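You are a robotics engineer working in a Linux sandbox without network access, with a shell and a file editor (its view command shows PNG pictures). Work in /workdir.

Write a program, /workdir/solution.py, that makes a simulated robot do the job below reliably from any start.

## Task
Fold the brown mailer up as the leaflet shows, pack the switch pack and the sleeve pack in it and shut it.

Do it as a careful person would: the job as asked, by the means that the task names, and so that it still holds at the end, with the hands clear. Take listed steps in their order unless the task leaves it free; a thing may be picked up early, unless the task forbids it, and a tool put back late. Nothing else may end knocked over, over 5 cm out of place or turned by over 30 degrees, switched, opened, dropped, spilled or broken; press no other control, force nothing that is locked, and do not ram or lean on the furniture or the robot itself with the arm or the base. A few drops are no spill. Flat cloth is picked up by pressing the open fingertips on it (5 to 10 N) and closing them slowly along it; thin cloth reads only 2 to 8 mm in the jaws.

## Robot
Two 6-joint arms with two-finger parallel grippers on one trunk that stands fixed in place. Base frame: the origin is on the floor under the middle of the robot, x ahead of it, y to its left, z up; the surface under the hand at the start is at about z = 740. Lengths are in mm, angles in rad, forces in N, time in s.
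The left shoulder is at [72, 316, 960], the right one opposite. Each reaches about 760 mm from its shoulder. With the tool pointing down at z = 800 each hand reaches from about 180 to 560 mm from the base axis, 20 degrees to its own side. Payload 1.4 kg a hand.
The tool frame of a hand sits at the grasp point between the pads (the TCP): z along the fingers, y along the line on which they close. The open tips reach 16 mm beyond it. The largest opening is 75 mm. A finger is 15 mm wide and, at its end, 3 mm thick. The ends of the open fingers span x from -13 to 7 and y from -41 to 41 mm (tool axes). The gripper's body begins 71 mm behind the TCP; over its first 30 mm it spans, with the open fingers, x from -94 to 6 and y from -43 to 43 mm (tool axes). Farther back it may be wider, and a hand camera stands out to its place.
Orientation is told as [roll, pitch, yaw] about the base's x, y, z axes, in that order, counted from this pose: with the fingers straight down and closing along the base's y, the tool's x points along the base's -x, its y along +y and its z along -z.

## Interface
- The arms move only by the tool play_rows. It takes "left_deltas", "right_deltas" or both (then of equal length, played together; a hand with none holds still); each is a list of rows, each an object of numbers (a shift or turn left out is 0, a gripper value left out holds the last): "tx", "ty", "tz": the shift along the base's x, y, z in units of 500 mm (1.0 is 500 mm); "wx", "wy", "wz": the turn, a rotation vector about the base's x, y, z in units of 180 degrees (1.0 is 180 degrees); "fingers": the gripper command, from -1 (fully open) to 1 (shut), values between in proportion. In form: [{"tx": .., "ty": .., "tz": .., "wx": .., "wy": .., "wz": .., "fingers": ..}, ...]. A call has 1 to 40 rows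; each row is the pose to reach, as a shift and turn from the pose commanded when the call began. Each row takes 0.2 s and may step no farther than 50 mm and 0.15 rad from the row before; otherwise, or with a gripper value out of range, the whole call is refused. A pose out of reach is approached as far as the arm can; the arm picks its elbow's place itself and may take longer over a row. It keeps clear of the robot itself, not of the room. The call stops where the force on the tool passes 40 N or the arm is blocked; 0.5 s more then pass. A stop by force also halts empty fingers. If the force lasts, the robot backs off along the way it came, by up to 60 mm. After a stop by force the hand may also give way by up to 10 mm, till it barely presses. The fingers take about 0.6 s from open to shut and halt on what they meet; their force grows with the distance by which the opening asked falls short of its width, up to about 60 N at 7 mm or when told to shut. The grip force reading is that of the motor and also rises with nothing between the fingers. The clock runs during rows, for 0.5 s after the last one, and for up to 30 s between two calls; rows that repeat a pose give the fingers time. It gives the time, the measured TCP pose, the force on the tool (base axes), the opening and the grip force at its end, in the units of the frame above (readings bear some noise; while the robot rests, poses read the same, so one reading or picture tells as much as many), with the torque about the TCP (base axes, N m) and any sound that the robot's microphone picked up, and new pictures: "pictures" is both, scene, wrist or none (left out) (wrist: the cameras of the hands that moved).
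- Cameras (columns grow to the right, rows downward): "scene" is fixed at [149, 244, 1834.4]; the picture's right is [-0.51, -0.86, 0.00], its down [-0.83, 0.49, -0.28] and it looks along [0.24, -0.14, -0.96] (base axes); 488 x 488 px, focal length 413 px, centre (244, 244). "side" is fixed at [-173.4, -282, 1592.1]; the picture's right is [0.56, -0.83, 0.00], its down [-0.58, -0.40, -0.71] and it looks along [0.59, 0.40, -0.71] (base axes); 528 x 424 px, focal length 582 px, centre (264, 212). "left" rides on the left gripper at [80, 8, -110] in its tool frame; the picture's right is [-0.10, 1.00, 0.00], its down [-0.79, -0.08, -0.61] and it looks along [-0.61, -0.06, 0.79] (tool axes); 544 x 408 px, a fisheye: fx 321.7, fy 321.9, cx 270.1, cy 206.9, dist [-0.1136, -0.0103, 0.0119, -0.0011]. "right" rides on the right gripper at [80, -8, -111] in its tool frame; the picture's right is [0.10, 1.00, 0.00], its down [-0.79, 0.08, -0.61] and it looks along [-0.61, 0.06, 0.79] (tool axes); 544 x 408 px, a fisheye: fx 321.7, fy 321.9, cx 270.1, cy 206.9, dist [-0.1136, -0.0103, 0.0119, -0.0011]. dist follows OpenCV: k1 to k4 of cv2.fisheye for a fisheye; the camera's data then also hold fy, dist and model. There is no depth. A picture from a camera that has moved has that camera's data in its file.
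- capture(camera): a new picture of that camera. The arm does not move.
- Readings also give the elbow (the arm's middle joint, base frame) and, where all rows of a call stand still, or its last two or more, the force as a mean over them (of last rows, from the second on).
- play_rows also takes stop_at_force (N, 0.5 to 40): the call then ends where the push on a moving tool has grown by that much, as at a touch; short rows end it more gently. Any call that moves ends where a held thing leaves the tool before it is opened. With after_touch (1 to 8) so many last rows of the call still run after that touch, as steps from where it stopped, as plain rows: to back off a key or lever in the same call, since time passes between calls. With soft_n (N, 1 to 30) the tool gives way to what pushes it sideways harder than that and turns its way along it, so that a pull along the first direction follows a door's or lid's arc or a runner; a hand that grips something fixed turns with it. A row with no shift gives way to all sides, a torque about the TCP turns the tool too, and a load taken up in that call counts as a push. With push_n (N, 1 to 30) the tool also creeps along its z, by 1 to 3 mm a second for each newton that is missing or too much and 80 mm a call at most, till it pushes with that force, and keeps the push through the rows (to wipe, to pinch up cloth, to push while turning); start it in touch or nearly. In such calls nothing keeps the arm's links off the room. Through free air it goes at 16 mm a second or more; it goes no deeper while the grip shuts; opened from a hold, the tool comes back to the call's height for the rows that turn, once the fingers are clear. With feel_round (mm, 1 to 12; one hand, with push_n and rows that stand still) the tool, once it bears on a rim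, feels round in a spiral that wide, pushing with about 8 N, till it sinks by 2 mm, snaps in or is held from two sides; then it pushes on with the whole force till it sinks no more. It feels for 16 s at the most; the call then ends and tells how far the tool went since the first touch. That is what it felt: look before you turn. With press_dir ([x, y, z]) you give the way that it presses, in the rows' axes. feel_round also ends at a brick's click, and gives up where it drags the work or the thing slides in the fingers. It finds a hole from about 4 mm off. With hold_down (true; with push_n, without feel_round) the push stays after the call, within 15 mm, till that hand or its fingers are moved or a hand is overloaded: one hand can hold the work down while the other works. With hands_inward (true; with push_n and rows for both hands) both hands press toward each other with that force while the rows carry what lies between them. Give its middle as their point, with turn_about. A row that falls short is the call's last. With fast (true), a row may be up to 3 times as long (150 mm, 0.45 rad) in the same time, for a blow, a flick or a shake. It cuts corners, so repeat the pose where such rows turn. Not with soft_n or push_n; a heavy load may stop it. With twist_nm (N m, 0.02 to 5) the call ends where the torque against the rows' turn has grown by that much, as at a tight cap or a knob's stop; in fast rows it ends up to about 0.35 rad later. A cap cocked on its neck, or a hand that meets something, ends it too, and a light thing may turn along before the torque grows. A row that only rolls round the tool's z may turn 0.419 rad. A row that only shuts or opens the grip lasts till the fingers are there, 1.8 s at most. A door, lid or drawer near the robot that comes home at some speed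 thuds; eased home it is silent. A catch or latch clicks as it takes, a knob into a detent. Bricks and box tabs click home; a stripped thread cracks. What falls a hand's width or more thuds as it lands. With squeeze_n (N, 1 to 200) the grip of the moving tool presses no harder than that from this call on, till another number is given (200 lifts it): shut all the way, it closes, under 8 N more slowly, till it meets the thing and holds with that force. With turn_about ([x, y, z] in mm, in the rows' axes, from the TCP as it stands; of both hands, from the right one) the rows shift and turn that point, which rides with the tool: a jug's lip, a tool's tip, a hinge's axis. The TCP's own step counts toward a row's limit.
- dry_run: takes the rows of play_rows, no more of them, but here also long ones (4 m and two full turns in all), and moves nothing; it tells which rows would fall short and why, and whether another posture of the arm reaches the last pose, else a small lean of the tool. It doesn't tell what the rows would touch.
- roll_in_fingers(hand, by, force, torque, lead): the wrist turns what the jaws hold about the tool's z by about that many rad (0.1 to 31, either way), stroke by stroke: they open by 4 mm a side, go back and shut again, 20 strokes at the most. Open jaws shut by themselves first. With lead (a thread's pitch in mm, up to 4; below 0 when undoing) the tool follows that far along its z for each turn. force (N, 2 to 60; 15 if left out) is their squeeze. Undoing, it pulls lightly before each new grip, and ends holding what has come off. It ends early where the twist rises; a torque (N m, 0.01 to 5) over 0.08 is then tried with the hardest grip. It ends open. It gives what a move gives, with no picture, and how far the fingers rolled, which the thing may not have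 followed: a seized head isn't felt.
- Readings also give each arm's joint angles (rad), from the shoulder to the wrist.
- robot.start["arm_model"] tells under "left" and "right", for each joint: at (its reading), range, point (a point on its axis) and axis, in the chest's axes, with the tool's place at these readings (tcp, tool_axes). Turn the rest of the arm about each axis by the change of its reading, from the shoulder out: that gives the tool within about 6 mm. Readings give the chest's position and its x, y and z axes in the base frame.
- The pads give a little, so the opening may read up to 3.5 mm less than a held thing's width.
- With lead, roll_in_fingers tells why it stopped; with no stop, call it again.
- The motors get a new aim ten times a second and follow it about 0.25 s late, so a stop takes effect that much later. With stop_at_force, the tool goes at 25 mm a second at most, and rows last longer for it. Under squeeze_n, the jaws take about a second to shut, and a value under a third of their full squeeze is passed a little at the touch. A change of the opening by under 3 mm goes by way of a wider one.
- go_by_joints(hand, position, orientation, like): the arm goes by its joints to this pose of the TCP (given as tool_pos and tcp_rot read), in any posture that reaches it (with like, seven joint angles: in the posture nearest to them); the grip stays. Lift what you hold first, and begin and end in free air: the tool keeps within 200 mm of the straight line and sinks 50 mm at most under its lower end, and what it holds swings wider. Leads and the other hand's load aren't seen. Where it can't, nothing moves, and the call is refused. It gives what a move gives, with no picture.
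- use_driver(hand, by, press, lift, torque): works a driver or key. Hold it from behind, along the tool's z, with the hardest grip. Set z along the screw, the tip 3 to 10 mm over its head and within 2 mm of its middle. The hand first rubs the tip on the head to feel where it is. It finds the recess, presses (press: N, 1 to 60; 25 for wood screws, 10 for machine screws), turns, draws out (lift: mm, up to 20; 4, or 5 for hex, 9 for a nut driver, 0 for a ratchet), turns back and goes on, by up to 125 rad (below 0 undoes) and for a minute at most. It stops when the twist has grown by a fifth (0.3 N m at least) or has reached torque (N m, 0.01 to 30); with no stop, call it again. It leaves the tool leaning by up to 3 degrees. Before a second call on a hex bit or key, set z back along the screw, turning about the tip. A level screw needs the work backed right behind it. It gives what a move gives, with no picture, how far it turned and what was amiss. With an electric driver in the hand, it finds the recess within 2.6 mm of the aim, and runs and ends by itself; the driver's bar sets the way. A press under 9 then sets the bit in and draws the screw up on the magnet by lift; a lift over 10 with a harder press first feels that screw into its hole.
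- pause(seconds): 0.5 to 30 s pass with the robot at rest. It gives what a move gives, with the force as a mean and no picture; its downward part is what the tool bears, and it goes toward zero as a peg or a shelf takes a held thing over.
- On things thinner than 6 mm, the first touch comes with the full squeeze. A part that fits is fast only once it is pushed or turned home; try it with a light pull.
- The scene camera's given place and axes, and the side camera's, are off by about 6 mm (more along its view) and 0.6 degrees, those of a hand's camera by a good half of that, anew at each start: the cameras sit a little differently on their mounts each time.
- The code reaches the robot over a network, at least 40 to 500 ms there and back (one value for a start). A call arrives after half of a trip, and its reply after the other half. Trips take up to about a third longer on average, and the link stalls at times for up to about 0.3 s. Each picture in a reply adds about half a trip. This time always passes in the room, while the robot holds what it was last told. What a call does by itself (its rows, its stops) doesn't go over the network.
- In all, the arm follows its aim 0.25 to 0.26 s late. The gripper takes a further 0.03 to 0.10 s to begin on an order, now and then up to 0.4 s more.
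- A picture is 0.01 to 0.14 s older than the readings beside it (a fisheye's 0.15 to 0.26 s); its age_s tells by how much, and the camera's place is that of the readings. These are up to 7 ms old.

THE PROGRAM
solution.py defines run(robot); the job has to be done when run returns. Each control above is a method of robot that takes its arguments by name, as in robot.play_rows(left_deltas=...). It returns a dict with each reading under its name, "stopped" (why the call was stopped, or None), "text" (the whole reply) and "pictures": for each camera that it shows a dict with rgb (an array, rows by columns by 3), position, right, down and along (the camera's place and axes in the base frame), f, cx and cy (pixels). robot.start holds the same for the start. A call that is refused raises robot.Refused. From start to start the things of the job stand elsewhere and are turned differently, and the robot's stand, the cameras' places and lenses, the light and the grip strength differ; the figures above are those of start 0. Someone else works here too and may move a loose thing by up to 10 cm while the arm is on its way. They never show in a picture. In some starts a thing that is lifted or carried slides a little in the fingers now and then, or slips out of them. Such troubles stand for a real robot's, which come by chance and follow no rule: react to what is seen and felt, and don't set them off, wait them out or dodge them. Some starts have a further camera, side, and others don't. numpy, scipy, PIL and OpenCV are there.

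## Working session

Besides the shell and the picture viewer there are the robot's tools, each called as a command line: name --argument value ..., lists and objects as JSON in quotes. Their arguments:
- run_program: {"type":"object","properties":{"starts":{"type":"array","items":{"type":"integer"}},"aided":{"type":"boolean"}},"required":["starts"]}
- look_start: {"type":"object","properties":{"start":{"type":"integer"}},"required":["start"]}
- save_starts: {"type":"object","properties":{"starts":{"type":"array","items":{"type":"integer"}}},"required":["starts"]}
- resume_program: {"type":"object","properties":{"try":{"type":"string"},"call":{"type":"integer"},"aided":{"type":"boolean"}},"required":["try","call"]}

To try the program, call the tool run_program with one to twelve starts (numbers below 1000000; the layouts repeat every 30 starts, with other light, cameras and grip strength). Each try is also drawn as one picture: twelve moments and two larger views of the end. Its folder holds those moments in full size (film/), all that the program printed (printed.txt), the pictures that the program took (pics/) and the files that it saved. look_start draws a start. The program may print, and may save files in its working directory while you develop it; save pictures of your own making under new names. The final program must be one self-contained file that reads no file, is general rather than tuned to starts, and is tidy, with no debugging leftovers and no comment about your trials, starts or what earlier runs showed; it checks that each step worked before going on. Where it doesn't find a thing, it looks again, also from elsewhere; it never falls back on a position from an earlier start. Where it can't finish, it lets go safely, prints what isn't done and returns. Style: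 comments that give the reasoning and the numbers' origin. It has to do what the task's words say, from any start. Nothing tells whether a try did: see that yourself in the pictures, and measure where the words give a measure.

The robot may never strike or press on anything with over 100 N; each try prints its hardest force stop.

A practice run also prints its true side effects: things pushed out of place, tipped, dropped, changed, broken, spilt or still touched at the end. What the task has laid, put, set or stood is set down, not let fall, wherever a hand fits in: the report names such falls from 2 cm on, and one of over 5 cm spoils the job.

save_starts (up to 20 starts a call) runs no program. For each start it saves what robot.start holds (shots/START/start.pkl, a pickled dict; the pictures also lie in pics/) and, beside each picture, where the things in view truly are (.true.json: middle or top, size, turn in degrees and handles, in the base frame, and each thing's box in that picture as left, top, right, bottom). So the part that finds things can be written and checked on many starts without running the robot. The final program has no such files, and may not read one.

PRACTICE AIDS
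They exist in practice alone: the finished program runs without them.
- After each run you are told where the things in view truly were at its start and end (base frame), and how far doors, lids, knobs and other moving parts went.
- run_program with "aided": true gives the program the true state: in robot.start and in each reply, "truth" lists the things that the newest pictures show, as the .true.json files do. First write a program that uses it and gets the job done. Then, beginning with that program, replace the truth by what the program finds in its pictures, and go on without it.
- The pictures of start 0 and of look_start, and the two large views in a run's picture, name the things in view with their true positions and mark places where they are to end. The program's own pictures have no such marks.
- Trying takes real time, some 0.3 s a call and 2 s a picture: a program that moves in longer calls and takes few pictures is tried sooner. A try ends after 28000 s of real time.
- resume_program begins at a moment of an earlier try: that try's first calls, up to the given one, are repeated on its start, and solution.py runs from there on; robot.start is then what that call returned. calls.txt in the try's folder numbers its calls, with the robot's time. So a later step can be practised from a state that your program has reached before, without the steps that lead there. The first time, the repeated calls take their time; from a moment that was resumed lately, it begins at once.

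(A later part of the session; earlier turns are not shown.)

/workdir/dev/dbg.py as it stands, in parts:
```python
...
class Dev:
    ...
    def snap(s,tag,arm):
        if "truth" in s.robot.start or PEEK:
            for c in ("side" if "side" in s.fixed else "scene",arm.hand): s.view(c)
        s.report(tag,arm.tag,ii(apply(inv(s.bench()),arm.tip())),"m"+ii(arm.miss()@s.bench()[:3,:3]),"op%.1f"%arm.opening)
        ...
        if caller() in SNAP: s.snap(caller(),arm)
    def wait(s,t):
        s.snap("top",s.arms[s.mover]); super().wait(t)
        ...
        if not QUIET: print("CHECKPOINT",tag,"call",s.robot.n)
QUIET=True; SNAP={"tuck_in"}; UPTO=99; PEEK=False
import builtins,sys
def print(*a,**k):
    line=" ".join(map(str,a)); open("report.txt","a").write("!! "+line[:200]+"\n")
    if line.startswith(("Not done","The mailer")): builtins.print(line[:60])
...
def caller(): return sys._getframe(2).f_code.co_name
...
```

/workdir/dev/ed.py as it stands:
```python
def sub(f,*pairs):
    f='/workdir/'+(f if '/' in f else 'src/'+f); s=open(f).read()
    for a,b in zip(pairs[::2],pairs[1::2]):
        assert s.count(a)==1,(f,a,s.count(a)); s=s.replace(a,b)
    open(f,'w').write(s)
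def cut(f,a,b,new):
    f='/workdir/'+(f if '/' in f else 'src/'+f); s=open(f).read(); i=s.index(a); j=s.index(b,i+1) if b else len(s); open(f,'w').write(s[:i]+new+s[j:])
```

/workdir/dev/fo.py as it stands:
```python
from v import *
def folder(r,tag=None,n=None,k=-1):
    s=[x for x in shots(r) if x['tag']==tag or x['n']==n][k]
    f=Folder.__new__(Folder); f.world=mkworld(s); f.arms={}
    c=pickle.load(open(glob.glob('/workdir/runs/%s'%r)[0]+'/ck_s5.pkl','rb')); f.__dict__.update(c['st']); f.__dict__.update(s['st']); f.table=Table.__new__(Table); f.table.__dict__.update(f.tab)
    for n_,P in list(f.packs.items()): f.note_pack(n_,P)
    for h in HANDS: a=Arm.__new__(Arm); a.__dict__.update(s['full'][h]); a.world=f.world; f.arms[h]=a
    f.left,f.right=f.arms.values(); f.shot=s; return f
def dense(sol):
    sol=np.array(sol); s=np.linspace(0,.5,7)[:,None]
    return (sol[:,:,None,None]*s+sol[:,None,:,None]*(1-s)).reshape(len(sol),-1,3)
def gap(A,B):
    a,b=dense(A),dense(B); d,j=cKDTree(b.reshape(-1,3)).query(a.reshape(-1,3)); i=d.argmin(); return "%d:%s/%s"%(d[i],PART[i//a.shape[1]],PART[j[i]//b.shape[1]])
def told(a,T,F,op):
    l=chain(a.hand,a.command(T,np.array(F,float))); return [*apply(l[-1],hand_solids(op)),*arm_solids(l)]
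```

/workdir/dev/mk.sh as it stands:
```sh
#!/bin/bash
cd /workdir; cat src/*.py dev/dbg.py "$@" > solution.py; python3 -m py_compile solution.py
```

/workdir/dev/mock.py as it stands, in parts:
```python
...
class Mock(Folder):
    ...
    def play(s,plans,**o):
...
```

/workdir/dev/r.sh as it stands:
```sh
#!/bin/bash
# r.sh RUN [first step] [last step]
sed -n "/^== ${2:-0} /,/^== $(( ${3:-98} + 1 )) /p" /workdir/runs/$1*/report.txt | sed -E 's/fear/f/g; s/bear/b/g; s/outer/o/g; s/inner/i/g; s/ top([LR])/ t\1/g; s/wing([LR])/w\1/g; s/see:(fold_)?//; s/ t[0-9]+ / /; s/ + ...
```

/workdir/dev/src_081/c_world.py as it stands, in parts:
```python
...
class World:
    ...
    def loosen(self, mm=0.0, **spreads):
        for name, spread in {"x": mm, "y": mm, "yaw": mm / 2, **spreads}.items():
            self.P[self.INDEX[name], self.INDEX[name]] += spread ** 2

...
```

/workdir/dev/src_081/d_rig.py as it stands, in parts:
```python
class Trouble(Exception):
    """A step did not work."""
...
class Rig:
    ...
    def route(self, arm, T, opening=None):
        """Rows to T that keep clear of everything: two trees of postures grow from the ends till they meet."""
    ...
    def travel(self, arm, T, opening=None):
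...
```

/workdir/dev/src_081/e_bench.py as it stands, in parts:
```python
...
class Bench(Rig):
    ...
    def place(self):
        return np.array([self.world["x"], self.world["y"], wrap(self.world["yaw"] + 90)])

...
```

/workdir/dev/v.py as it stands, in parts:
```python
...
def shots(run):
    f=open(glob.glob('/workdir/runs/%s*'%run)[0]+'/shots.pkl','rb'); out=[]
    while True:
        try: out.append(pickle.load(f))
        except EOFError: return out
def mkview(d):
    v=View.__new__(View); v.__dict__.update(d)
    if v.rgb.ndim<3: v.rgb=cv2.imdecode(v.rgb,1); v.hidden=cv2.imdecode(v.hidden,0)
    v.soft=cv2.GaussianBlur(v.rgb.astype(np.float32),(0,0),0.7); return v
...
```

```bash
cd /workdir; for r in 081_start47 080_start47 080_start45 081_start45 080_start41 081_start41; do echo $r; bash dev/r.sh $r 3 3 | cut -c1-110 | grep -v "^ck\|^==" ; done; sed -n 47,58p runs/081_start47/calls.txt | tr '\n' ';'; ls runs/081_start47 | head -40 | tr '\n' ' '; ls runs/081_start47/pics | head -40 | tr '\n' ' '; cd dev; python3 - <<'E'
from v import *
ims=[]
for r in ('081_start47','080_start41'):
    s=[x for x in shots(r) if 50<=x['n']<75][0]
    for d in s['views'][:4]:
        v=mkview(d); ims.append(cv2.resize(v.rgb[...,::-1],(320,260)))
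    while len(ims)%4: ims.append(0*ims[0])
cv2.imwrite('a.png',np.vstack([np.hstack(ims[:4]),np.hstack(ims[4:])]))
E
```

```text
081_start47
!! PACK SHIFT pick switch pack (392,-298) (410,-334) 50
!! PACK SHIFT pick switch pack (410,-334) (398,-358) 52
64 end 474,-44,43 e(-7,2,1)  sw(406,-359,749),0
080_start47
!!    # 55 stopped in row 9 (right hand): the held thing left the tool; the commanded pose is now the measured
!! lay the switch pack aside: stopped in row 9 (right hand): the held thing left the tool; the commanded pose 
61 recover 0.99 474,-44,43 e(-7,2,1)  sw(396,-331,749),0
!! locate carrier switch pack 62
78 end 474,-44,43 e(-7,2,1) 
080_start45
!!    # 51 stopped in row 1 (right hand): the held thing left the tool; the commanded pose is now the measured
!! lay the switch pack aside: stopped in row 1 (right hand): the held thing left the tool; the commanded pose 
57 recover 0.96 379,162,78 e(5,-0,-0)  sw(358,-109,749),0
!! locate carrier switch pack 58
71 end 379,162,78 e(5,-0,-0) 
081_start45
59 end 378,163,78 e(4,1,-0) 
080_start41
!! PACK SHIFT pick switch pack (535,-274) (500,-311) 50
66 end 418,-10,39 e(-6,-1,0)  sw(506,-315,749),0
081_start41
63 end 417,-9,39 e(-7,0,0) 
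47 90.4 s pause;48 90.8 s capture;49 94.0 s play_rows;50 94.4 s capture;51 96.3 s play_rows;52 96.8 s capture;53 98.5 s play_rows;54 98.9 s capture;55 100.3 s play_rows;56 101.8 s play_rows;57 105.2 s play_rows;58 106.5 s play_rows;calls.txt ck_s1.pkl ck_s10.pkl ck_s11.pkl ck_s12.pkl ck_s13.pkl ck_s14.pkl ck_s15.pkl ck_s16.pkl ck_s17.pkl ck_s18.pkl ck_s19.pkl ck_s2.pkl ck_s3.pkl ck_s4.pkl ck_s5.pkl ck_s6.pkl ck_s7.pkl ck_s8.pkl ck_s9.pkl film film.png joints.txt pics printed.txt report.txt shots.pkl solution.py 000_left.json 000_left.png 000_right.json 000_right.png 000_scene.json 000_scene.png 000_side.json 000_side.png 001_scene.json 001_scene.png 005_scene.json 005_scene.png 009_scene.json 009_scene.png 010_left.json 010_left.png 011_scene.json 011_scene.png 012_left.json 012_left.png 014_scene.json 014_scene.png 015_left.json 015_left.png 018_scene.json 018_scene.png 019_left.json 019_left.png 020_scene.json 020_scene.png 021_left.json 021_left.png 024_scene.json 024_scene.png 025_left.json 025_left.png 027_scene.json 027_scene.png 028_left.json 028_left.png 
```

View /workdir/dev/a.png

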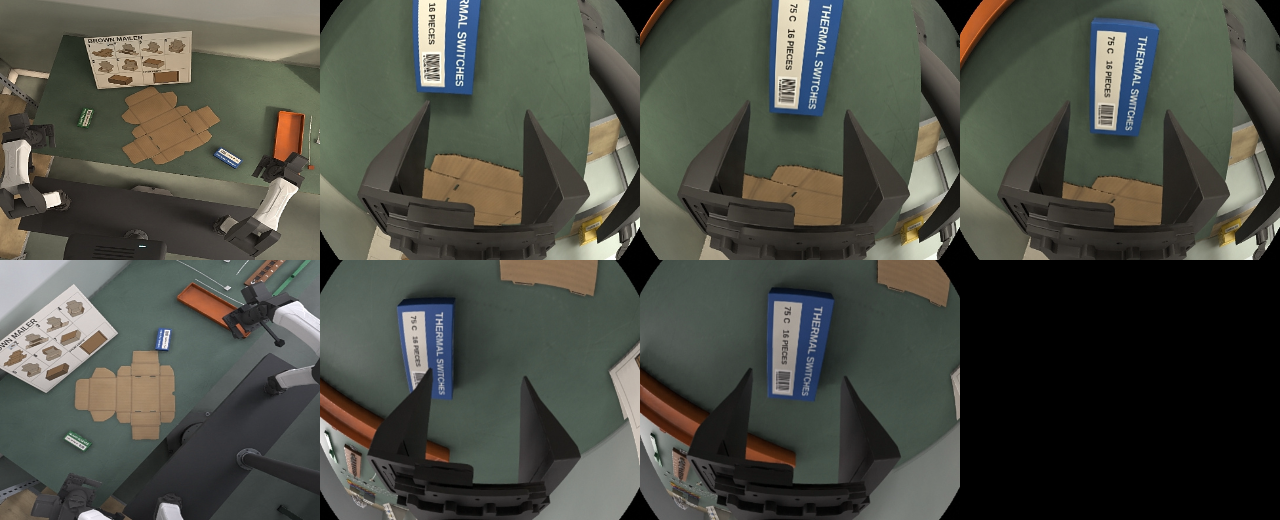

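```bash
cd /workdir/dev; python3 - <<'E'
from ed import *
sub('dev/dbg.py','''    def wait(s,t):''','''    def travel(s,arm,T,opening=None):
        d=DROP.get(int(os.getcwd().split("start")[1].split("_")[0]))
        if d and arm.load is not None and caller()=="pack" and arm.task.startswith(d[0]) and not s.__dict__.get("dropped"):
            s.dropped=True; rows=s.route(arm,T); k=next(i for i,r in enumerate(rows) if np.linalg.norm(r[0][:2,3]-T[:2,3])<=d[1]+.1)
            s.play({arm:rows[:k+1]+[(rows[k][0],rows[k][1],arm.opening+12)]*3}); s.snap("see:drop",arm); raise Trouble("DROPPED")
        super().travel(arm,T,opening)
    def wait(s,t):''','QUIET=True;','DROP={60:("sw",0),62:("sl",0),64:("sw",45),65:("sl",45),66:("sw",80),67:("sl",80),68:("sw",115),69:("sl",115),70:("sw",150),72:("sl",190)}\nQUIET=True;')
E
cd ..; bash dev/mk.sh; cd dev; (python3 mock.py 0 2 > /tmp/m1.txt &  python3 mock.py 14 20 > /tmp/m2.txt; wait); cat /tmp/m1.txt /tmp/m2.txt | cut -c1-200; python3 - <<'E'
from fo import *
f=folder('081_start45','see:fold_wing'); vs=[mkview(d) for d in f.shot['views'] if d['name'] in HANDS][-2:]; f.world.loosen(3); print(f.world.fit(vs), f.place())
E
grep see:fold_wing ../runs/081_start45/report.txt | tail -1
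```

```text
start 0
   edge 185 near 633  t1029 cpu 27
start 2
   edge 270 near 747  t1011 cpu 25
start 14
   find the things [363. -32. -30.] t7 cpu0 d0 R thing stand_back/travel=-25 R arm stand_back/travel=-20 
   edge 235 near 697  t1022 cpu 25
start 20
   edge 280 near 743  t1021 cpu 24
0.8888888888888888 [410.66  -4.19  -0.01]
401 t1029 see:fold_wing 0.90 | 411,-4,-0 e(5,7,-0) innerL=89/94 innerR=90/94 lid=-7 topL=91/86 wingR=92
```

run_program --starts '[60,91,62,64,65,66,67,68,69,70,72,74]' --aided true

```text
start 60: the program ran to its end; ended at 1132 s after 493 calls; force stops 0; side effects: sm switches was dropped, not set down; switch pack was let fall 9 cm into its place; picture: runs/083_start60/film.png
truly, at the start (base frame, mm): brown mailer middle [401.0, 179.0, 742.0], turned -28.0 degrees; switch pack middle [436.0, -243.0, 749.0], turned 123.0 degrees; brown mailer inside top [403.0, 182.0, 743.0], turned -28.0 degrees; sleeve pack middle [453.0, 497.0, 748.0], turned -148.0 degrees; brown mailer left outer wall middle [291.0, 236.0, 742.0], turned to -0.0 degrees (shut 90.0, open 0.0); brown mailer left wall top middle [261.0, 252.0, 742.0], turned to -0.0 degrees (shut 90.0, open 0.0); brown mailer left back ear middle [339.0, 308.0, 742.0], turned to -0.0 degrees (shut 90.0, open 0.0); brown mailer left inner wall middle [232.0, 267.0, 742.0], turned to -0.0 degrees (shut 90.0, open 0.0); brown mailer left front ear middle [260.0, 156.0, 742.0], turned to -0.0 degrees (shut 90.0, open 0.0); brown mailer back wall middle [442.0, 256.0, 742.0], turned to -0.0 degrees (shut 90.0, open 0.0); brown mailer front wall middle [361.0, 102.0, 742.0], turned to -0.0 degrees (shut 90.0, open 0.0); brown mailer left lid wing middle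 [389.0, 381.0, 742.0], turned to -0.0 degrees (shut 90.0, open 0.0); scrap tray middle [405.0, -490.0, 754.0], turned -90.0 degrees; brown mailer lid middle [481.0, 332.0, 742.0], turned to 0.0 degrees (shut 90.0, open 0.0); brown mailer right back ear middle [543.0, 202.0, 742.0], turned to -0.0 degrees (shut 90.0, open 0.0); brown mailer right outer wall middle [511.0, 122.0, 742.0], turned to -0.0 degrees (shut 90.0, open 0.0)
truly, at the end (base frame, mm): brown mailer middle [429.0, 9.0, 741.0], turned -101.0 degrees; scrap tray middle [405.0, -490.0, 754.0], turned -90.0 degrees; rusty switch middle [310.0, -600.0, 744.0], turned -85.0 degrees; switch lead middle [455.0, -587.0, 742.0]; bright switch middle [450.0, -625.0, 744.0], turned -96.0 degrees; brown mailer left wall top middle [447.0, 98.0, 803.0], turned to 89.4 degrees (shut 90.0, open 0.0); brown mailer left outer wall middle [447.0, 101.0, 772.0], turned to 89.5 degrees (shut 90.0, open 0.0); brown mailer right wall top middle [412.0, -79.0, 803.0], turned to 84.7 degrees (shut 90.0, open 0.0); brown mailer left inner wall middle [446.0, 94.0, 773.0], turned to 90.0 degrees (shut 90.0, open 0.0); brown mailer right outer wall middle [411.0, -82.0, 772.0], turned to 89.6 degrees (shut 90.0, open 0.0); brown mailer right inner wall middle [413.0, -76.0, 773.0], turned to 94.6 degrees (shut 90.0, open 0.0); brown mailer right lid wing middle [415.0, -70.0, 778.0], turned to 92.6 degrees (shut 90.0, open 0.0); brown mailer front wall middle [373.0, 20.0, 772.0], turned to 89.1 degrees (shut 90.0, open 0.0); switch lead middle [596.0, -627.0, 742.0]; brown mailer tuck flap middle [377.0, 20.0, 771.0], turned to 88.2 degrees (shut 90.0, open 0.0); brown mailer lid middle [430.0, 9.0, 800.0], turned to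 91.4 degrees (shut 90.0, open 0.0)
truly, parts that move: brown mailer left outer wall turns from 90 (shut) to 0 (open) degrees: -0 at the start, -0.4 to 90 on the way, 89.5 at the end; brown mailer left wall top turns from 90 (shut) to 0 (open) degrees: -0 at the start, -0.8 to 98.2 on the way, 89.4 at the end; brown mailer left back ear turns from 90 (shut) to 0 (open) degrees: -0 at the start, -22.7 to 145.4 on the way, 89.5 at the end; brown mailer left inner wall turns from 90 (shut) to 0 (open) degrees: -0 at the start, -0 to 111.5 on the way, 90 at the end; brown mailer left front ear turns from 90 (shut) to 0 (open) degrees: -0 at the start, -24.9 to 156.1 on the way, 89.5 at the end; brown mailer back wall turns from 90 (shut) to 0 (open) degrees: -0 at the start, -0.1 to 146.8 on the way, 91 at the end; brown mailer front wall turns from 90 (shut) to 0 (open) degrees: -0 at the start, -0 to 148 on the way, 89.1 at the end; brown mailer left lid wing turns from 90 (shut) to 0 (open) degrees: -0 at the start, -35.9 to 155.9 on the way, 92.9 at the end
The mailer is folded, packed and shut.

start 91: the program ran to its end; ended at 1228 s after 542 calls; force stops 1, the hardest at 40 N; side effects: none; picture: runs/083_start91/film.png
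truly, at the start (base frame, mm): brown mailer middle [538.0, 83.0, 742.0], turned 60.0 degrees; switch pack middle [524.0, -172.0, 749.0], turned -156.0 degrees; brown mailer inside top [535.0, 85.0, 743.0], turned 60.0 degrees; sleeve pack middle [467.0, 415.0, 748.0], turned -149.0 degrees; rusty switch middle [410.0, -550.0, 744.0], turned -85.0 degrees; scrap tray middle [505.0, -440.0, 754.0], turned -90.0 degrees; brown mailer tuck flap middle [319.0, 212.0, 741.0], turned to 0.0 degrees (shut 90.0, open 0.0); brown mailer right lid wing middle [442.0, 261.0, 742.0], turned to -0.0 degrees (shut 90.0, open 0.0); switch lead middle [555.0, -537.0, 742.0]; bright switch middle [550.0, -575.0, 744.0], turned -96.0 degrees; brown mailer lid middle [390.0, 170.0, 742.0], turned to -0.0 degrees (shut 90.0, open 0.0)
truly, at the end (base frame, mm): brown mailer middle [416.0, -1.0, 741.0], turned -93.0 degrees; rusty switch middle [410.0, -550.0, 744.0], turned -85.0 degrees; scrap tray middle [505.0, -440.0, 754.0], turned -90.0 degrees; switch lead middle [555.0, -537.0, 742.0]; brown mailer left wall top middle [421.0, 89.0, 803.0], turned to 90.0 degrees (shut 90.0, open 0.0); brown mailer right wall top middle [410.0, -91.0, 803.0], turned to 89.0 degrees (shut 90.0, open 0.0); bright switch middle [550.0, -575.0, 744.0], turned -96.0 degrees; brown mailer left outer wall middle [421.0, 92.0, 772.0], turned to 89.5 degrees (shut 90.0, open 0.0); brown mailer right outer wall middle [410.0, -95.0, 772.0], turned to 89.5 degrees (shut 90.0, open 0.0); brown mailer left inner wall middle [421.0, 85.0, 773.0], turned to 89.3 degrees (shut 90.0, open 0.0); brown mailer right inner wall middle [411.0, -87.0, 773.0], turned to 90.3 degrees (shut 90.0, open 0.0); brown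 mailer right lid wing middle [412.0, -82.0, 778.0], turned to 91.5 degrees (shut 90.0, open 0.0); brown mailer front wall middle [359.0, 2.0, 772.0], turned to 89.1 degrees (shut 90.0, open 0.0); brown mailer tuck flap middle [362.0, 2.0, 771.0], turned to 88.2 degrees (shut 90.0, open 0.0); brown mailer lid middle [416.0, -1.0, 800.0], turned to 91.3 degrees (shut 90.0, open 0.0)
truly, parts that move: brown mailer tuck flap turns from 90 (shut) to 0 (open) degrees: 0 at the start, -0.1 to 114.9 on the way, 88.2 at the end; brown mailer right lid wing turns from 90 (shut) to 0 (open) degrees: -0 at the start, -0 to 153.4 on the way, 91.5 at the end; brown mailer lid turns from 90 (shut) to 0 (open) degrees: -0 at the start, -22.7 to 91.3 on the way, 91.3 at the end; brown mailer back wall turns from 90 (shut) to 0 (open) degrees: -0 at the start, -0.1 to 147.3 on the way, 91.1 at the end; brown mailer front wall turns from 90 (shut) to 0 (open) degrees: -0 at the start, -0 to 148.1 on the way, 89.1 at the end; brown mailer right outer wall turns from 90 (shut) to 0 (open) degrees: -0 at the start, -8 to 90.4 on the way, 89.5 at the end; brown mailer right back ear turns from 90 (shut) to 0 (open) degrees: -0 at the start, -27.1 to 143.8 on the way, 89.5 at the end; brown mailer left outer wall turns from 90 (shut) to 0 (open) degrees: -0 at the start, -0.3 to 90.4 on the way, 89.5 at the end
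The mailer is folded, packed and shut.

start 62: the program ran to its end; ended at 1117 s after 476 calls; force stops 0; side effects: sm sleeves was dropped, not set down; sleeve pack was let fall 6 cm into its place; picture: runs/083_start62/film.png
truly, at the start (base frame, mm): brown mailer middle [422.0, 13.0, 741.0], turned -83.0 degrees; switch pack middle [360.0, -340.0, 749.0], turned -102.0 degrees; brown mailer inside top [426.0, 14.0, 743.0], turned -83.0 degrees; sleeve pack middle [382.0, 327.0, 748.0], turned -140.0 degrees; brown mailer left front ear middle [323.0, 117.0, 741.0], turned to -0.0 degrees (shut 90.0, open 0.0); brown mailer right front ear middle [351.0, -111.0, 741.0], turned to -0.0 degrees (shut 90.0, open 0.0); brown mailer right wall top middle [442.0, -143.0, 741.0], turned to 0.0 degrees (shut 90.0, open 0.0); brown mailer right inner wall middle [446.0, -176.0, 741.0], turned to 0.0 degrees (shut 90.0, open 0.0); brown mailer left outer wall middle [407.0, 136.0, 741.0], turned to -0.0 degrees (shut 90.0, open 0.0); brown mailer right outer wall middle [438.0, -110.0, 741.0], turned to -0.0 degrees (shut 90.0, open 0.0); brown mailer left wall top middle [402.0, 170.0, 741.0], turned to 0.0 degrees (shut 90.0, open 0.0); brown mailer front wall middle [336.0, 3.0, 741.0], turned to 0.0 degrees (shut 90.0, open 0.0); brown mailer left inner wall middle [398.0, 203.0, 741.0], turned to 0.0 degrees (shut 90.0, open 0.0); brown mailer right back ear middle [521.0, -90.0, 741.0], turned to 0.0 degrees (shut 90.0, open 0.0); brown mailer left back ear middle [493.0, 138.0, 741.0], turned to 0.0 degrees (shut 90.0, open 0.0); brown mailer back wall middle [509.0, 24.0, 741.0], turned to -0.0 degrees (shut 90.0, open 0.0)
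truly, at the end (base frame, mm): brown mailer middle [410.0, -1.0, 741.0], turned -91.0 degrees; scrap tray middle [505.0, -540.0, 754.0], turned -90.0 degrees; rusty switch middle [410.0, -650.0, 744.0], turned -85.0 degrees; brown mailer right wall top middle [408.0, -91.0, 803.0], turned to 85.8 degrees (shut 90.0, open 0.0); brown mailer left wall top middle [411.0, 89.0, 803.0], turned to 89.9 degrees (shut 90.0, open 0.0); brown mailer right outer wall middle [408.0, -95.0, 772.0], turned to 89.6 degrees (shut 90.0, open 0.0); brown mailer right inner wall middle [408.0, -88.0, 773.0], turned to 93.5 degrees (shut 90.0, open 0.0); brown mailer left outer wall middle [411.0, 92.0, 772.0], turned to 89.5 degrees (shut 90.0, open 0.0); brown mailer right lid wing middle [409.0, -83.0, 778.0], turned to 91.5 degrees (shut 90.0, open 0.0); brown mailer left inner wall middle [411.0, 85.0, 773.0], turned to 89.5 degrees (shut 90.0, open 0.0); switch lead middle [555.0, -637.0, 742.0]; bright switch middle [550.0, -675.0, 744.0], turned -96.0 degrees; brown mailer front wall middle [353.0, 0.0, 772.0], turned to 89.1 degrees (shut 90.0, open 0.0); brown mailer tuck flap middle [356.0, 0.0, 771.0], turned to 88.2 degrees (shut 90.0, open 0.0); brown mailer lid middle [410.0, -1.0, 800.0], turned to 91.4 degrees (shut 90.0, open 0.0)
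truly, parts that move: brown mailer left front ear turns from 90 (shut) to 0 (open) degrees: -0 at the start, -24.1 to 157.1 on the way, 89.5 at the end; brown mailer right front ear turns from 90 (shut) to 0 (open) degrees: -0 at the start, -27.9 to 149.7 on the way, 89.5 at the end; brown mailer right wall top turns from 90 (shut) to 0 (open) degrees: 0 at the start, -0.8 to 98.6 on the way, 85.8 at the end; brown mailer right inner wall turns from 90 (shut) to 0 (open) degrees: 0 at the start, -0.1 to 109.9 on the way, 93.5 at the end; brown mailer left outer wall turns from 90 (shut) to 0 (open) degrees: -0 at the start, -0.1 to 90.4 on the way, 89.5 at the end; brown mailer right outer wall turns from 90 (shut) to 0 (open) degrees: -0 at the start, -7.3 to 90.2 on the way, 89.6 at the end; brown mailer left wall top turns from 90 (shut) to 0 (open) degrees: 0 at the start, -1 to 98.3 on the way, 89.9 at the end; brown mailer front wall turns from 90 (shut) to 0 (open) degrees: 0 at the start, -0.1 to 147.8 on the way, 89.1 at the end
The mailer is folded, packed and shut.

start 64: the program ran to its end; ended at 849 s after 325 calls; force stops 0; side effects: sm switches was dropped, not set down; switch pack was let fall 29 cm into its place; picture: runs/083_start64/film.png
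truly, at the start (base frame, mm): brown mailer middle [432.0, 13.0, 742.0], turned -140.0 degrees; switch pack middle [452.0, -385.0, 749.0], turned -118.0 degrees; brown mailer inside top [434.0, 10.0, 743.0], turned -140.0 degrees; sleeve pack middle [316.0, 304.0, 748.0], turned 176.0 degrees; brown mailer front wall middle [376.0, 79.0, 742.0], turned to -0.0 degrees (shut 90.0, open 0.0); brown mailer right front ear middle [289.0, 5.0, 742.0], turned to -0.0 degrees (shut 90.0, open 0.0); brown mailer left front ear middle [465.0, 152.0, 742.0], turned to -0.0 degrees (shut 90.0, open 0.0); brown mailer right outer wall middle [336.0, -66.0, 742.0], turned to -0.0 degrees (shut 90.0, open 0.0); brown mailer right wall top middle [310.0, -88.0, 742.0], turned to -0.0 degrees (shut 90.0, open 0.0); brown mailer left outer wall middle [527.0, 92.0, 742.0], turned to -0.0 degrees (shut 90.0, open 0.0); brown mailer right inner wall middle [285.0, -109.0, 742.0], turned to -0.0 degrees (shut 90.0, open 0.0); brown mailer left wall top middle [553.0, 113.0, 742.0], turned to -0.0 degrees (shut 90.0, open 0.0); brown mailer back wall middle [487.0, -54.0, 742.0], turned to -0.0 degrees (shut 90.0, open 0.0); scrap tray middle [455.0, -640.0, 754.0], turned -90.0 degrees; brown mailer right back ear middle [398.0, -127.0, 742.0], turned to -0.0 degrees (shut 90.0, open 0.0); brown mailer left inner wall middle [579.0, 135.0, 742.0], turned to -0.0 degrees (shut 90.0, open 0.0)
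truly, at the end (base frame, mm): brown mailer middle [391.0, 30.0, 741.0], turned -134.0 degrees; switch pack middle [414.0, 66.0, 783.0], turned -134.0 degrees; brown mailer inside top [394.0, 27.0, 743.0], turned -134.0 degrees; sleeve pack middle [320.0, 378.0, 748.0], turned 180.0 degrees; brown mailer right lid wing middle [365.0, -90.0, 858.0], turned to 0.4 degrees (shut 90.0, open 0.0); scrap tray middle [455.0, -640.0, 754.0], turned -90.0 degrees; brown mailer left wall top middle [454.0, 95.0, 803.0], turned to 87.0 degrees (shut 90.0, open 0.0); brown mailer front wall middle [351.0, 69.0, 772.0], turned to 90.4 degrees (shut 90.0, open 0.0); brown mailer left outer wall middle [456.0, 97.0, 772.0], turned to 89.5 degrees (shut 90.0, open 0.0); brown mailer left inner wall middle [451.0, 92.0, 773.0], turned to 92.3 degrees (shut 90.0, open 0.0); brown mailer right back ear middle [352.0, -58.0, 772.0], turned to 89.5 degrees (shut 90.0, open 0.0); rusty switch middle [360.0, -750.0, 744.0], turned -85.0 degrees; brown mailer right wall top middle [328.0, -35.0, 802.0], turned to 91.7 degrees (shut 90.0, open 0.0); brown mailer right outer wall middle [326.0, -37.0, 772.0], turned to 89.5 degrees (shut 90.0, open 0.0); brown mailer right inner wall middle [331.0, -32.0, 772.0], turned to 87.6 degrees (shut 90.0, open 0.0); brown mailer left back ear middle [478.0, 71.0, 772.0], turned to 89.5 degrees (shut 90.0, open 0.0)
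truly, parts that move: brown mailer front wall turns from 90 (shut) to 0 (open) degrees: -0 at the start, -0 to 148 on the way, 90.4 at the end; brown mailer right front ear turns from 90 (shut) to 0 (open) degrees: -0 at the start, -28.8 to 149.9 on the way, 89.5 at the end; brown mailer left front ear turns from 90 (shut) to 0 (open) degrees: -0 at the start, -24.6 to 157.2 on the way, 89.5 at the end; brown mailer right outer wall turns from 90 (shut) to 0 (open) degrees: -0 at the start, -9 to 90.4 on the way, 89.5 at the end; brown mailer right wall top turns from 90 (shut) to 0 (open) degrees: -0 at the start, -0.9 to 98.3 on the way, 91.7 at the end; brown mailer left outer wall turns from 90 (shut) to 0 (open) degrees: -0 at the start, -0.7 to 90.4 on the way, 89.5 at the end; brown mailer right inner wall turns from 90 (shut) to 0 (open) degrees: -0 at the start, -0 to 111.8 on the way, 87.6 at the end; brown mailer left wall top turns from 90 (shut) to 0 (open) degrees: -0 at the start, -1.2 to 97.9 on the way, 87 at the end
Not done: pack the switch pack; pack the sleeve pack; fold t

start 65: the program ran to its end; ended at 1408 s after 558 calls; force stops 0; side effects: sm sleeves was dropped, not set down; sleeve pack was let fall 29 cm into its place; picture: runs/083_start65/film.png
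truly, at the start (base frame, mm): brown mailer middle [339.0, 155.0, 742.0], turned 155.0 degrees; switch pack middle [345.0, -269.0, 749.0], turned 38.0 degrees; brown mailer inside top [338.0, 152.0, 743.0], turned 155.0 degrees; sleeve pack middle [466.0, 333.0, 748.0], turned -130.0 degrees; brown mailer lid middle [267.0, -1.0, 742.0], turned to -0.0 degrees (shut 90.0, open 0.0); brown mailer tuck flap middle [233.0, -76.0, 742.0], turned to 0.0 degrees (shut 90.0, open 0.0); brown mailer left lid wing middle [362.0, -45.0, 742.0], turned to -0.0 degrees (shut 90.0, open 0.0); brown mailer back wall middle [303.0, 76.0, 742.0], turned to -0.1 degrees (shut 90.0, open 0.0); brown mailer right lid wing middle [172.0, 42.0, 742.0], turned to -0.0 degrees (shut 90.0, open 0.0); brown mailer left back ear middle [408.0, 30.0, 742.0], turned to -0.0 degrees (shut 90.0, open 0.0); brown mailer right back ear middle [199.0, 126.0, 742.0], turned to -0.0 degrees (shut 90.0, open 0.0); brown mailer right front ear middle [271.0, 281.0, 742.0], turned to 0.0 degrees (shut 90.0, open 0.0); brown mailer left outer wall middle [452.0, 104.0, 742.0], turned to -0.0 degrees (shut 90.0, open 0.0); brown mailer left wall top middle [483.0, 90.0, 742.0], turned to -0.0 degrees (shut 90.0, open 0.0); brown mailer right outer wall middle [227.0, 207.0, 742.0], turned to -0.0 degrees (shut 90.0, open 0.0); brown mailer right inner wall middle [166.0, 235.0, 742.0], turned to -0.0 degrees (shut 90.0, open 0.0)
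truly, at the end (base frame, mm): brown mailer middle [443.0, -13.0, 741.0], turned -97.0 degrees; sleeve pack middle [436.0, 12.0, 773.0], turned 58.0 degrees; scrap tray middle [405.0, -590.0, 754.0], turned -90.0 degrees; rusty switch middle [310.0, -700.0, 744.0], turned -85.0 degrees; brown mailer right wall top middle [432.0, -102.0, 803.0], turned to 86.0 degrees (shut 90.0, open 0.0); brown mailer right outer wall middle [432.0, -105.0, 772.0], turned to 89.6 degrees (shut 90.0, open 0.0); switch lead middle [455.0, -687.0, 742.0]; brown mailer right lid wing middle [431.0, -93.0, 785.0], turned to 91.1 degrees (shut 90.0, open 0.0); brown mailer right inner wall middle [432.0, -98.0, 773.0], turned to 93.3 degrees (shut 90.0, open 0.0); brown mailer left wall top middle [454.0, 77.0, 803.0], turned to 84.1 degrees (shut 90.0, open 0.0); brown mailer left outer wall middle [455.0, 80.0, 772.0], turned to 89.6 degrees (shut 90.0, open 0.0); brown mailer left lid wing middle [451.0, 70.0, 785.0], turned to 88.8 degrees (shut 90.0, open 0.0); bright switch middle [450.0, -725.0, 744.0], turned -96.0 degrees; brown mailer tuck flap middle [390.0, -6.0, 786.0], turned to 95.6 degrees (shut 90.0, open 0.0); brown mailer lid middle [444.0, -13.0, 808.0], turned to 83.3 degrees (shut 90.0, open 0.0); brown mailer front wall middle [387.0, -5.0, 772.0], turned to 89.1 degrees (shut 90.0, open 0.0)
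truly, parts that move: brown mailer lid turns from 90 (shut) to 0 (open) degrees: -0 at the start, -20.5 to 83.6 on the way, 83.3 at the end; brown mailer tuck flap turns from 90 (shut) to 0 (open) degrees: 0 at the start, -2.7 to 114.6 on the way, 95.6 at the end; brown mailer left lid wing turns from 90 (shut) to 0 (open) degrees: -0 at the start, -40.4 to 151.8 on the way, 88.8 at the end; brown mailer back wall turns from 90 (shut) to 0 (open) degrees: -0.1 at the start, -0.2 to 147 on the way, 91.2 at the end; brown mailer right lid wing turns from 90 (shut) to 0 (open) degrees: -0 at the start, -0 to 153.5 on the way, 91.1 at the end; brown mailer left back ear turns from 90 (shut) to 0 (open) degrees: -0 at the start, -22.4 to 139.4 on the way, 89.5 at the end; brown mailer right back ear turns from 90 (shut) to 0 (open) degrees: -0 at the start, -26.1 to 147.4 on the way, 89.5 at the end; brown mailer right front ear turns from 90 (shut) to 0 (open) degrees: 0 at the start, -28.6 to 157.1 on the way, 89.5 at the end
The mailer is folded, packed and shut.

start 66: the program ran to its end; ended at 1347 s after 488 calls; force stops 0; side effects: sm switches was dropped, not set down; switch pack was let fall 20 cm into its place; picture: runs/083_start66/film.png
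truly, at the start (base frame, mm): brown mailer middle [483.0, 35.0, 742.0], turned -38.0 degrees; switch pack middle [423.0, -254.0, 749.0], turned 81.0 degrees; brown mailer inside top [486.0, 38.0, 743.0], turned -38.0 degrees; sleeve pack middle [446.0, 407.0, 748.0], turned -13.0 degrees; brown mailer left inner wall middle [333.0, 153.0, 742.0], turned to -0.0 degrees (shut 90.0, open 0.0); brown mailer left wall top middle [359.0, 132.0, 742.0], turned to -0.0 degrees (shut 90.0, open 0.0); brown mailer left outer wall middle [386.0, 111.0, 742.0], turned to -0.0 degrees (shut 90.0, open 0.0); brown mailer left front ear middle [340.0, 38.0, 742.0], turned to -0.0 degrees (shut 90.0, open 0.0); brown mailer left back ear middle [446.0, 173.0, 742.0], turned to -0.0 degrees (shut 90.0, open 0.0); brown mailer front wall middle [430.0, -34.0, 742.0], turned to -0.0 degrees (shut 90.0, open 0.0); brown mailer left lid wing middle [508.0, 235.0, 742.0], turned to -0.0 degrees (shut 90.0, open 0.0); scrap tray middle [455.0, -590.0, 754.0], turned -90.0 degrees; brown mailer back wall middle [537.0, 103.0, 742.0], turned to -0.0 degrees (shut 90.0, open 0.0); rusty switch middle [360.0, -700.0, 744.0], turned -85.0 degrees; brown mailer lid middle [590.0, 170.0, 742.0], turned to 0.0 degrees (shut 90.0, open 0.0); brown mailer right front ear middle [521.0, -104.0, 742.0], turned to -0.0 degrees (shut 90.0, open 0.0)
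truly, at the end (base frame, mm): brown mailer middle [422.0, 2.0, 741.0], turned -92.0 degrees; scrap tray middle [455.0, -590.0, 754.0], turned -90.0 degrees; rusty switch middle [360.0, -700.0, 744.0], turned -85.0 degrees; brown mailer left wall top middle [424.0, 93.0, 803.0], turned to 90.2 degrees (shut 90.0, open 0.0); brown mailer right wall top middle [419.0, -88.0, 803.0], turned to 86.3 degrees (shut 90.0, open 0.0); brown mailer left outer wall middle [425.0, 96.0, 772.0], turned to 89.5 degrees (shut 90.0, open 0.0); brown mailer right outer wall middle [419.0, -91.0, 772.0], turned to 89.6 degrees (shut 90.0, open 0.0); brown mailer left inner wall middle [424.0, 89.0, 772.0], turned to 89.1 degrees (shut 90.0, open 0.0); brown mailer right inner wall middle [419.0, -84.0, 773.0], turned to 93.1 degrees (shut 90.0, open 0.0); brown mailer right lid wing middle [420.0, -79.0, 778.0], turned to 91.5 degrees (shut 90.0, open 0.0); switch lead middle [505.0, -687.0, 742.0]; bright switch middle [500.0, -725.0, 744.0], turned -96.0 degrees; brown mailer front wall middle [365.0, 4.0, 772.0], turned to 89.1 degrees (shut 90.0, open 0.0); brown mailer tuck flap middle [368.0, 4.0, 771.0], turned to 88.1 degrees (shut 90.0, open 0.0); brown mailer lid middle [422.0, 2.0, 800.0], turned to 91.4 degrees (shut 90.0, open 0.0)
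truly, parts that move: brown mailer left inner wall turns from 90 (shut) to 0 (open) degrees: -0 at the start, -0 to 111.9 on the way, 89.1 at the end; brown mailer left wall top turns from 90 (shut) to 0 (open) degrees: -0 at the start, -0.9 to 98.4 on the way, 90.2 at the end; brown mailer left outer wall turns from 90 (shut) to 0 (open) degrees: -0 at the start, -1.1 to 90 on the way, 89.5 at the end; brown mailer left front ear turns from 90 (shut) to 0 (open) degrees: -0 at the start, -25.2 to 159.7 on the way, 89.5 at the end; brown mailer left back ear turns from 90 (shut) to 0 (open) degrees: -0 at the start, -21.2 to 143 on the way, 89.5 at the end; brown mailer front wall turns from 90 (shut) to 0 (open) degrees: -0 at the start, -0 to 148.1 on the way, 89.1 at the end; brown mailer left lid wing turns from 90 (shut) to 0 (open) degrees: -0 at the start, -33.6 to 153 on the way, 91 at the end; brown mailer back wall turns from 90 (shut) to 0 (open) degrees: -0 at the start, -0.1 to 146 on the way, 91 at the end
The mailer is folded, packed and shut.

start 67: the program ran to its end; ended at 854 s after 374 calls; force stops 0; side effects: sm sleeves was dropped, not set down; sleeve pack was let fall 28 cm into its place; picture: runs/083_start67/film.png
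truly, at the start (base frame, mm): brown mailer middle [353.0, -45.0, 742.0], turned -119.0 degrees; switch pack middle [373.0, -377.0, 749.0], turned -31.0 degrees; brown mailer inside top [357.0, -47.0, 743.0], turned -119.0 degrees; sleeve pack middle [332.0, 332.0, 748.0], turned -18.0 degrees; brown mailer right outer wall middle [294.0, -154.0, 742.0], turned to -0.0 degrees (shut 90.0, open 0.0); brown mailer right wall top middle [278.0, -184.0, 742.0], turned to -0.0 degrees (shut 90.0, open 0.0); brown mailer right front ear middle [223.0, -105.0, 742.0], turned to -0.0 degrees (shut 90.0, open 0.0); brown mailer right back ear middle [373.0, -187.0, 742.0], turned to -0.0 degrees (shut 90.0, open 0.0); brown mailer right inner wall middle [262.0, -213.0, 742.0], turned to -0.0 degrees (shut 90.0, open 0.0); brown mailer front wall middle [277.0, -4.0, 742.0], turned to -0.0 degrees (shut 90.0, open 0.0); brown mailer left front ear middle [333.0, 97.0, 742.0], turned to -0.0 degrees (shut 90.0, open 0.0); brown mailer back wall middle [430.0, -87.0, 742.0], turned to -0.0 degrees (shut 90.0, open 0.0); brown mailer left outer wall middle [413.0, 64.0, 742.0], turned to -0.0 degrees (shut 90.0, open 0.0); brown mailer right lid wing middle [455.0, -220.0, 742.0], turned to -0.0 degrees (shut 90.0, open 0.0); brown mailer left wall top middle [429.0, 93.0, 742.0], turned to -0.0 degrees (shut 90.0, open 0.0); brown mailer lid middle [505.0, -128.0, 742.0], turned to 0.0 degrees (shut 90.0, open 0.0)
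truly, at the end (base frame, mm): brown mailer middle [399.0, 4.0, 741.0], turned -42.0 degrees; switch pack middle [395.0, 3.0, 752.0], turned 138.0 degrees; brown mailer inside top [402.0, 7.0, 743.0], turned -42.0 degrees; sleeve pack middle [423.0, -58.0, 797.0], turned -49.0 degrees; scrap tray middle [405.0, -540.0, 754.0], turned -90.0 degrees; brown mailer left lid wing middle [371.0, 127.0, 857.0], turned to -17.7 degrees (shut 90.0, open 0.0); rusty switch middle [310.0, -650.0, 744.0], turned -85.0 degrees; switch lead middle [455.0, -637.0, 742.0]; brown mailer left back ear middle [355.0, 90.0, 772.0], turned to 89.5 degrees (shut 90.0, open 0.0); bright switch middle [450.0, -675.0, 744.0], turned -96.0 degrees; brown mailer left wall top middle [333.0, 65.0, 802.0], turned to 92.6 degrees (shut 90.0, open 0.0); brown mailer left outer wall middle [330.0, 67.0, 772.0], turned to 89.5 degrees (shut 90.0, open 0.0); brown mailer left inner wall middle [336.0, 63.0, 772.0], turned to 86.7 degrees (shut 90.0, open 0.0); brown mailer tuck flap middle [446.0, 56.0, 939.0], turned to 0.0 degrees (shut 90.0, open 0.0); brown mailer right front ear middle [444.0, -80.0, 771.0], turned to 89.5 degrees (shut 90.0, open 0.0); brown mailer lid middle [443.0, 52.0, 857.0], turned to -0.0 degrees (shut 90.0, open 0.0)
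truly, parts that move: brown mailer right outer wall turns from 90 (shut) to 0 (open) degrees: -0 at the start, -7.8 to 90.3 on the way, 89.5 at the end; brown mailer right wall top turns from 90 (shut) to 0 (open) degrees: -0 at the start, -1 to 98.4 on the way, 85.5 at the end; brown mailer right front ear turns from 90 (shut) to 0 (open) degrees: -0 at the start, -28.7 to 154 on the way, 89.5 at the end; brown mailer right back ear turns from 90 (shut) to 0 (open) degrees: -0 at the start, -25.4 to 145.7 on the way, 89.5 at the end; brown mailer right inner wall turns from 90 (shut) to 0 (open) degrees: -0 at the start, -0.6 to 108.1 on the way, 93.8 at the end; brown mailer front wall turns from 90 (shut) to 0 (open) degrees: -0 at the start, -0 to 148 on the way, 90 at the end; brown mailer left front ear turns from 90 (shut) to 0 (open) degrees: -0 at the start, -24.5 to 163.6 on the way, 89.5 at the end; brown mailer back wall turns from 90 (shut) to 0 (open) degrees: -0 at the start, -0.1 to 146.8 on the way, 86.2 at the end
Not done: pack the sleeve pack; fold the tuck flap; fold the

start 68: the program ran to its end; ended at 819 s after 314 calls; force stops 0; side effects: sm switches was dropped, not set down; switch pack was let fall 26 cm into its place; picture: runs/083_start68/film.png
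truly, at the start (base frame, mm): brown mailer middle [454.0, -96.0, 742.0], turned -45.0 degrees; switch pack middle [377.0, -462.0, 749.0], turned 162.0 degrees; brown mailer inside top [457.0, -93.0, 743.0], turned -45.0 degrees; sleeve pack middle [627.0, 268.0, 748.0], turned 15.0 degrees; brown mailer left front ear middle [312.0, -75.0, 742.0], turned to -0.0 degrees (shut 90.0, open 0.0); brown mailer front wall middle [392.0, -157.0, 742.0], turned to -0.0 degrees (shut 90.0, open 0.0); brown mailer left outer wall middle [366.0, -8.0, 742.0], turned to -0.0 degrees (shut 90.0, open 0.0); brown mailer right front ear middle [474.0, -238.0, 742.0], turned to -0.0 degrees (shut 90.0, open 0.0); brown mailer left wall top middle [342.0, 16.0, 742.0], turned to -0.0 degrees (shut 90.0, open 0.0); brown mailer left inner wall middle [319.0, 39.0, 742.0], turned to -0.0 degrees (shut 90.0, open 0.0); brown mailer right outer wall middle [541.0, -184.0, 742.0], turned to -0.0 degrees (shut 90.0, open 0.0); brown mailer left back ear middle [433.0, 46.0, 742.0], turned to -0.0 degrees (shut 90.0, open 0.0); brown mailer back wall middle [516.0, -35.0, 742.0], turned to -0.0 degrees (shut 90.0, open 0.0); brown mailer right wall top middle [565.0, -208.0, 742.0], turned to -0.0 degrees (shut 90.0, open 0.0); brown mailer right inner wall middle [589.0, -232.0, 742.0], turned to -0.0 degrees (shut 90.0, open 0.0); brown mailer right back ear middle [596.0, -117.0, 742.0], turned to -0.0 degrees (shut 90.0, open 0.0)
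truly, at the end (base frame, mm): brown mailer middle [394.0, 8.0, 741.0], turned -138.0 degrees; switch pack middle [513.0, -22.0, 749.0], turned -146.0 degrees; brown mailer inside top [397.0, 5.0, 743.0], turned -138.0 degrees; sleeve pack middle [539.0, 362.0, 748.0], turned -20.0 degrees; brown mailer right lid wing middle [359.0, -109.0, 858.0], turned to 0.1 degrees (shut 90.0, open 0.0); brown mailer right back ear middle [350.0, -77.0, 772.0], turned to 89.5 degrees (shut 90.0, open 0.0); scrap tray middle [505.0, -640.0, 754.0], turned -90.0 degrees; brown mailer right wall top middle [327.0, -53.0, 803.0], turned to 90.2 degrees (shut 90.0, open 0.0); brown mailer right outer wall middle [325.0, -55.0, 772.0], turned to 89.5 degrees (shut 90.0, open 0.0); brown mailer right inner wall middle [330.0, -50.0, 772.0], turned to 89.1 degrees (shut 90.0, open 0.0); brown mailer tuck flap middle [439.0, -41.0, 939.0], turned to 0.6 degrees (shut 90.0, open 0.0); brown mailer left front ear middle [440.0, 92.0, 771.0], turned to 89.5 degrees (shut 90.0, open 0.0); brown mailer lid middle [436.0, -39.0, 857.0], turned to 1.1 degrees (shut 90.0, open 0.0); brown mailer front wall middle [357.0, 50.0, 772.0], turned to 89.5 degrees (shut 90.0, open 0.0); brown mailer left wall top middle [462.0, 68.0, 802.0], turned to 91.7 degrees (shut 90.0, open 0.0); rusty switch middle [410.0, -750.0, 744.0], turned -85.0 degrees
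truly, parts that move: brown mailer left front ear turns from 90 (shut) to 0 (open) degrees: -0 at the start, -24.6 to 159.5 on the way, 89.5 at the end; brown mailer front wall turns from 90 (shut) to 0 (open) degrees: -0 at the start, -0 to 148 on the way, 89.5 at the end; brown mailer left outer wall turns from 90 (shut) to 0 (open) degrees: -0 at the start, -1 to 90.4 on the way, 89.5 at the end; brown mailer right front ear turns from 90 (shut) to 0 (open) degrees: -0 at the start, -29.1 to 156.5 on the way, 89.5 at the end; brown mailer left wall top turns from 90 (shut) to 0 (open) degrees: -0 at the start, -1 to 98.3 on the way, 91.7 at the end; brown mailer left inner wall turns from 90 (shut) to 0 (open) degrees: -0 at the start, -0 to 111.6 on the way, 87.6 at the end; brown mailer right outer wall turns from 90 (shut) to 0 (open) degrees: -0 at the start, -8.6 to 90.4 on the way, 89.5 at the end; brown mailer left back ear turns from 90 (shut) to 0 (open) degrees: -0 at the start, -21.1 to 146.1 on the way, 89.5 at the end
Not done: pack the switch pack; pack the sleeve pack; fold t

start 69: the program ran to its end; ended at 1153 s after 477 calls; force stops 0; side effects: none; picture: runs/083_start69/film.png
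truly, at the start (base frame, mm): brown mailer middle [428.0, -3.0, 742.0], turned -19.0 degrees; switch pack middle [415.0, -225.0, 749.0], turned 155.0 degrees; brown mailer inside top [430.0, 0.0, 743.0], turned -19.0 degrees; sleeve pack middle [356.0, 388.0, 748.0], turned -178.0 degrees; brown mailer left lid wing middle [387.0, 195.0, 742.0], turned to -0.0 degrees (shut 90.0, open 0.0); brown mailer left front ear middle [291.0, -46.0, 742.0], turned to -0.0 degrees (shut 90.0, open 0.0); brown mailer front wall middle [400.0, -85.0, 742.0], turned to -0.0 degrees (shut 90.0, open 0.0); brown mailer left back ear middle [348.0, 115.0, 742.0], turned to -0.0 degrees (shut 90.0, open 0.0); brown mailer tuck flap middle [512.0, 237.0, 741.0], turned to 0.0 degrees (shut 90.0, open 0.0); brown mailer lid middle [485.0, 159.0, 742.0], turned to 0.0 degrees (shut 90.0, open 0.0); brown mailer left outer wall middle [311.0, 38.0, 742.0], turned to -0.0 degrees (shut 90.0, open 0.0); brown mailer left wall top middle [279.0, 49.0, 742.0], turned to -0.0 degrees (shut 90.0, open 0.0); brown mailer left inner wall middle [248.0, 60.0, 742.0], turned to -0.0 degrees (shut 90.0, open 0.0); brown mailer back wall middle [457.0, 79.0, 742.0], turned to -0.0 degrees (shut 90.0, open 0.0); brown mailer right front ear middle [508.0, -122.0, 742.0], turned to -0.0 degrees (shut 90.0, open 0.0); brown mailer right outer wall middle [545.0, -44.0, 742.0], turned to -0.0 degrees (shut 90.0, open 0.0)
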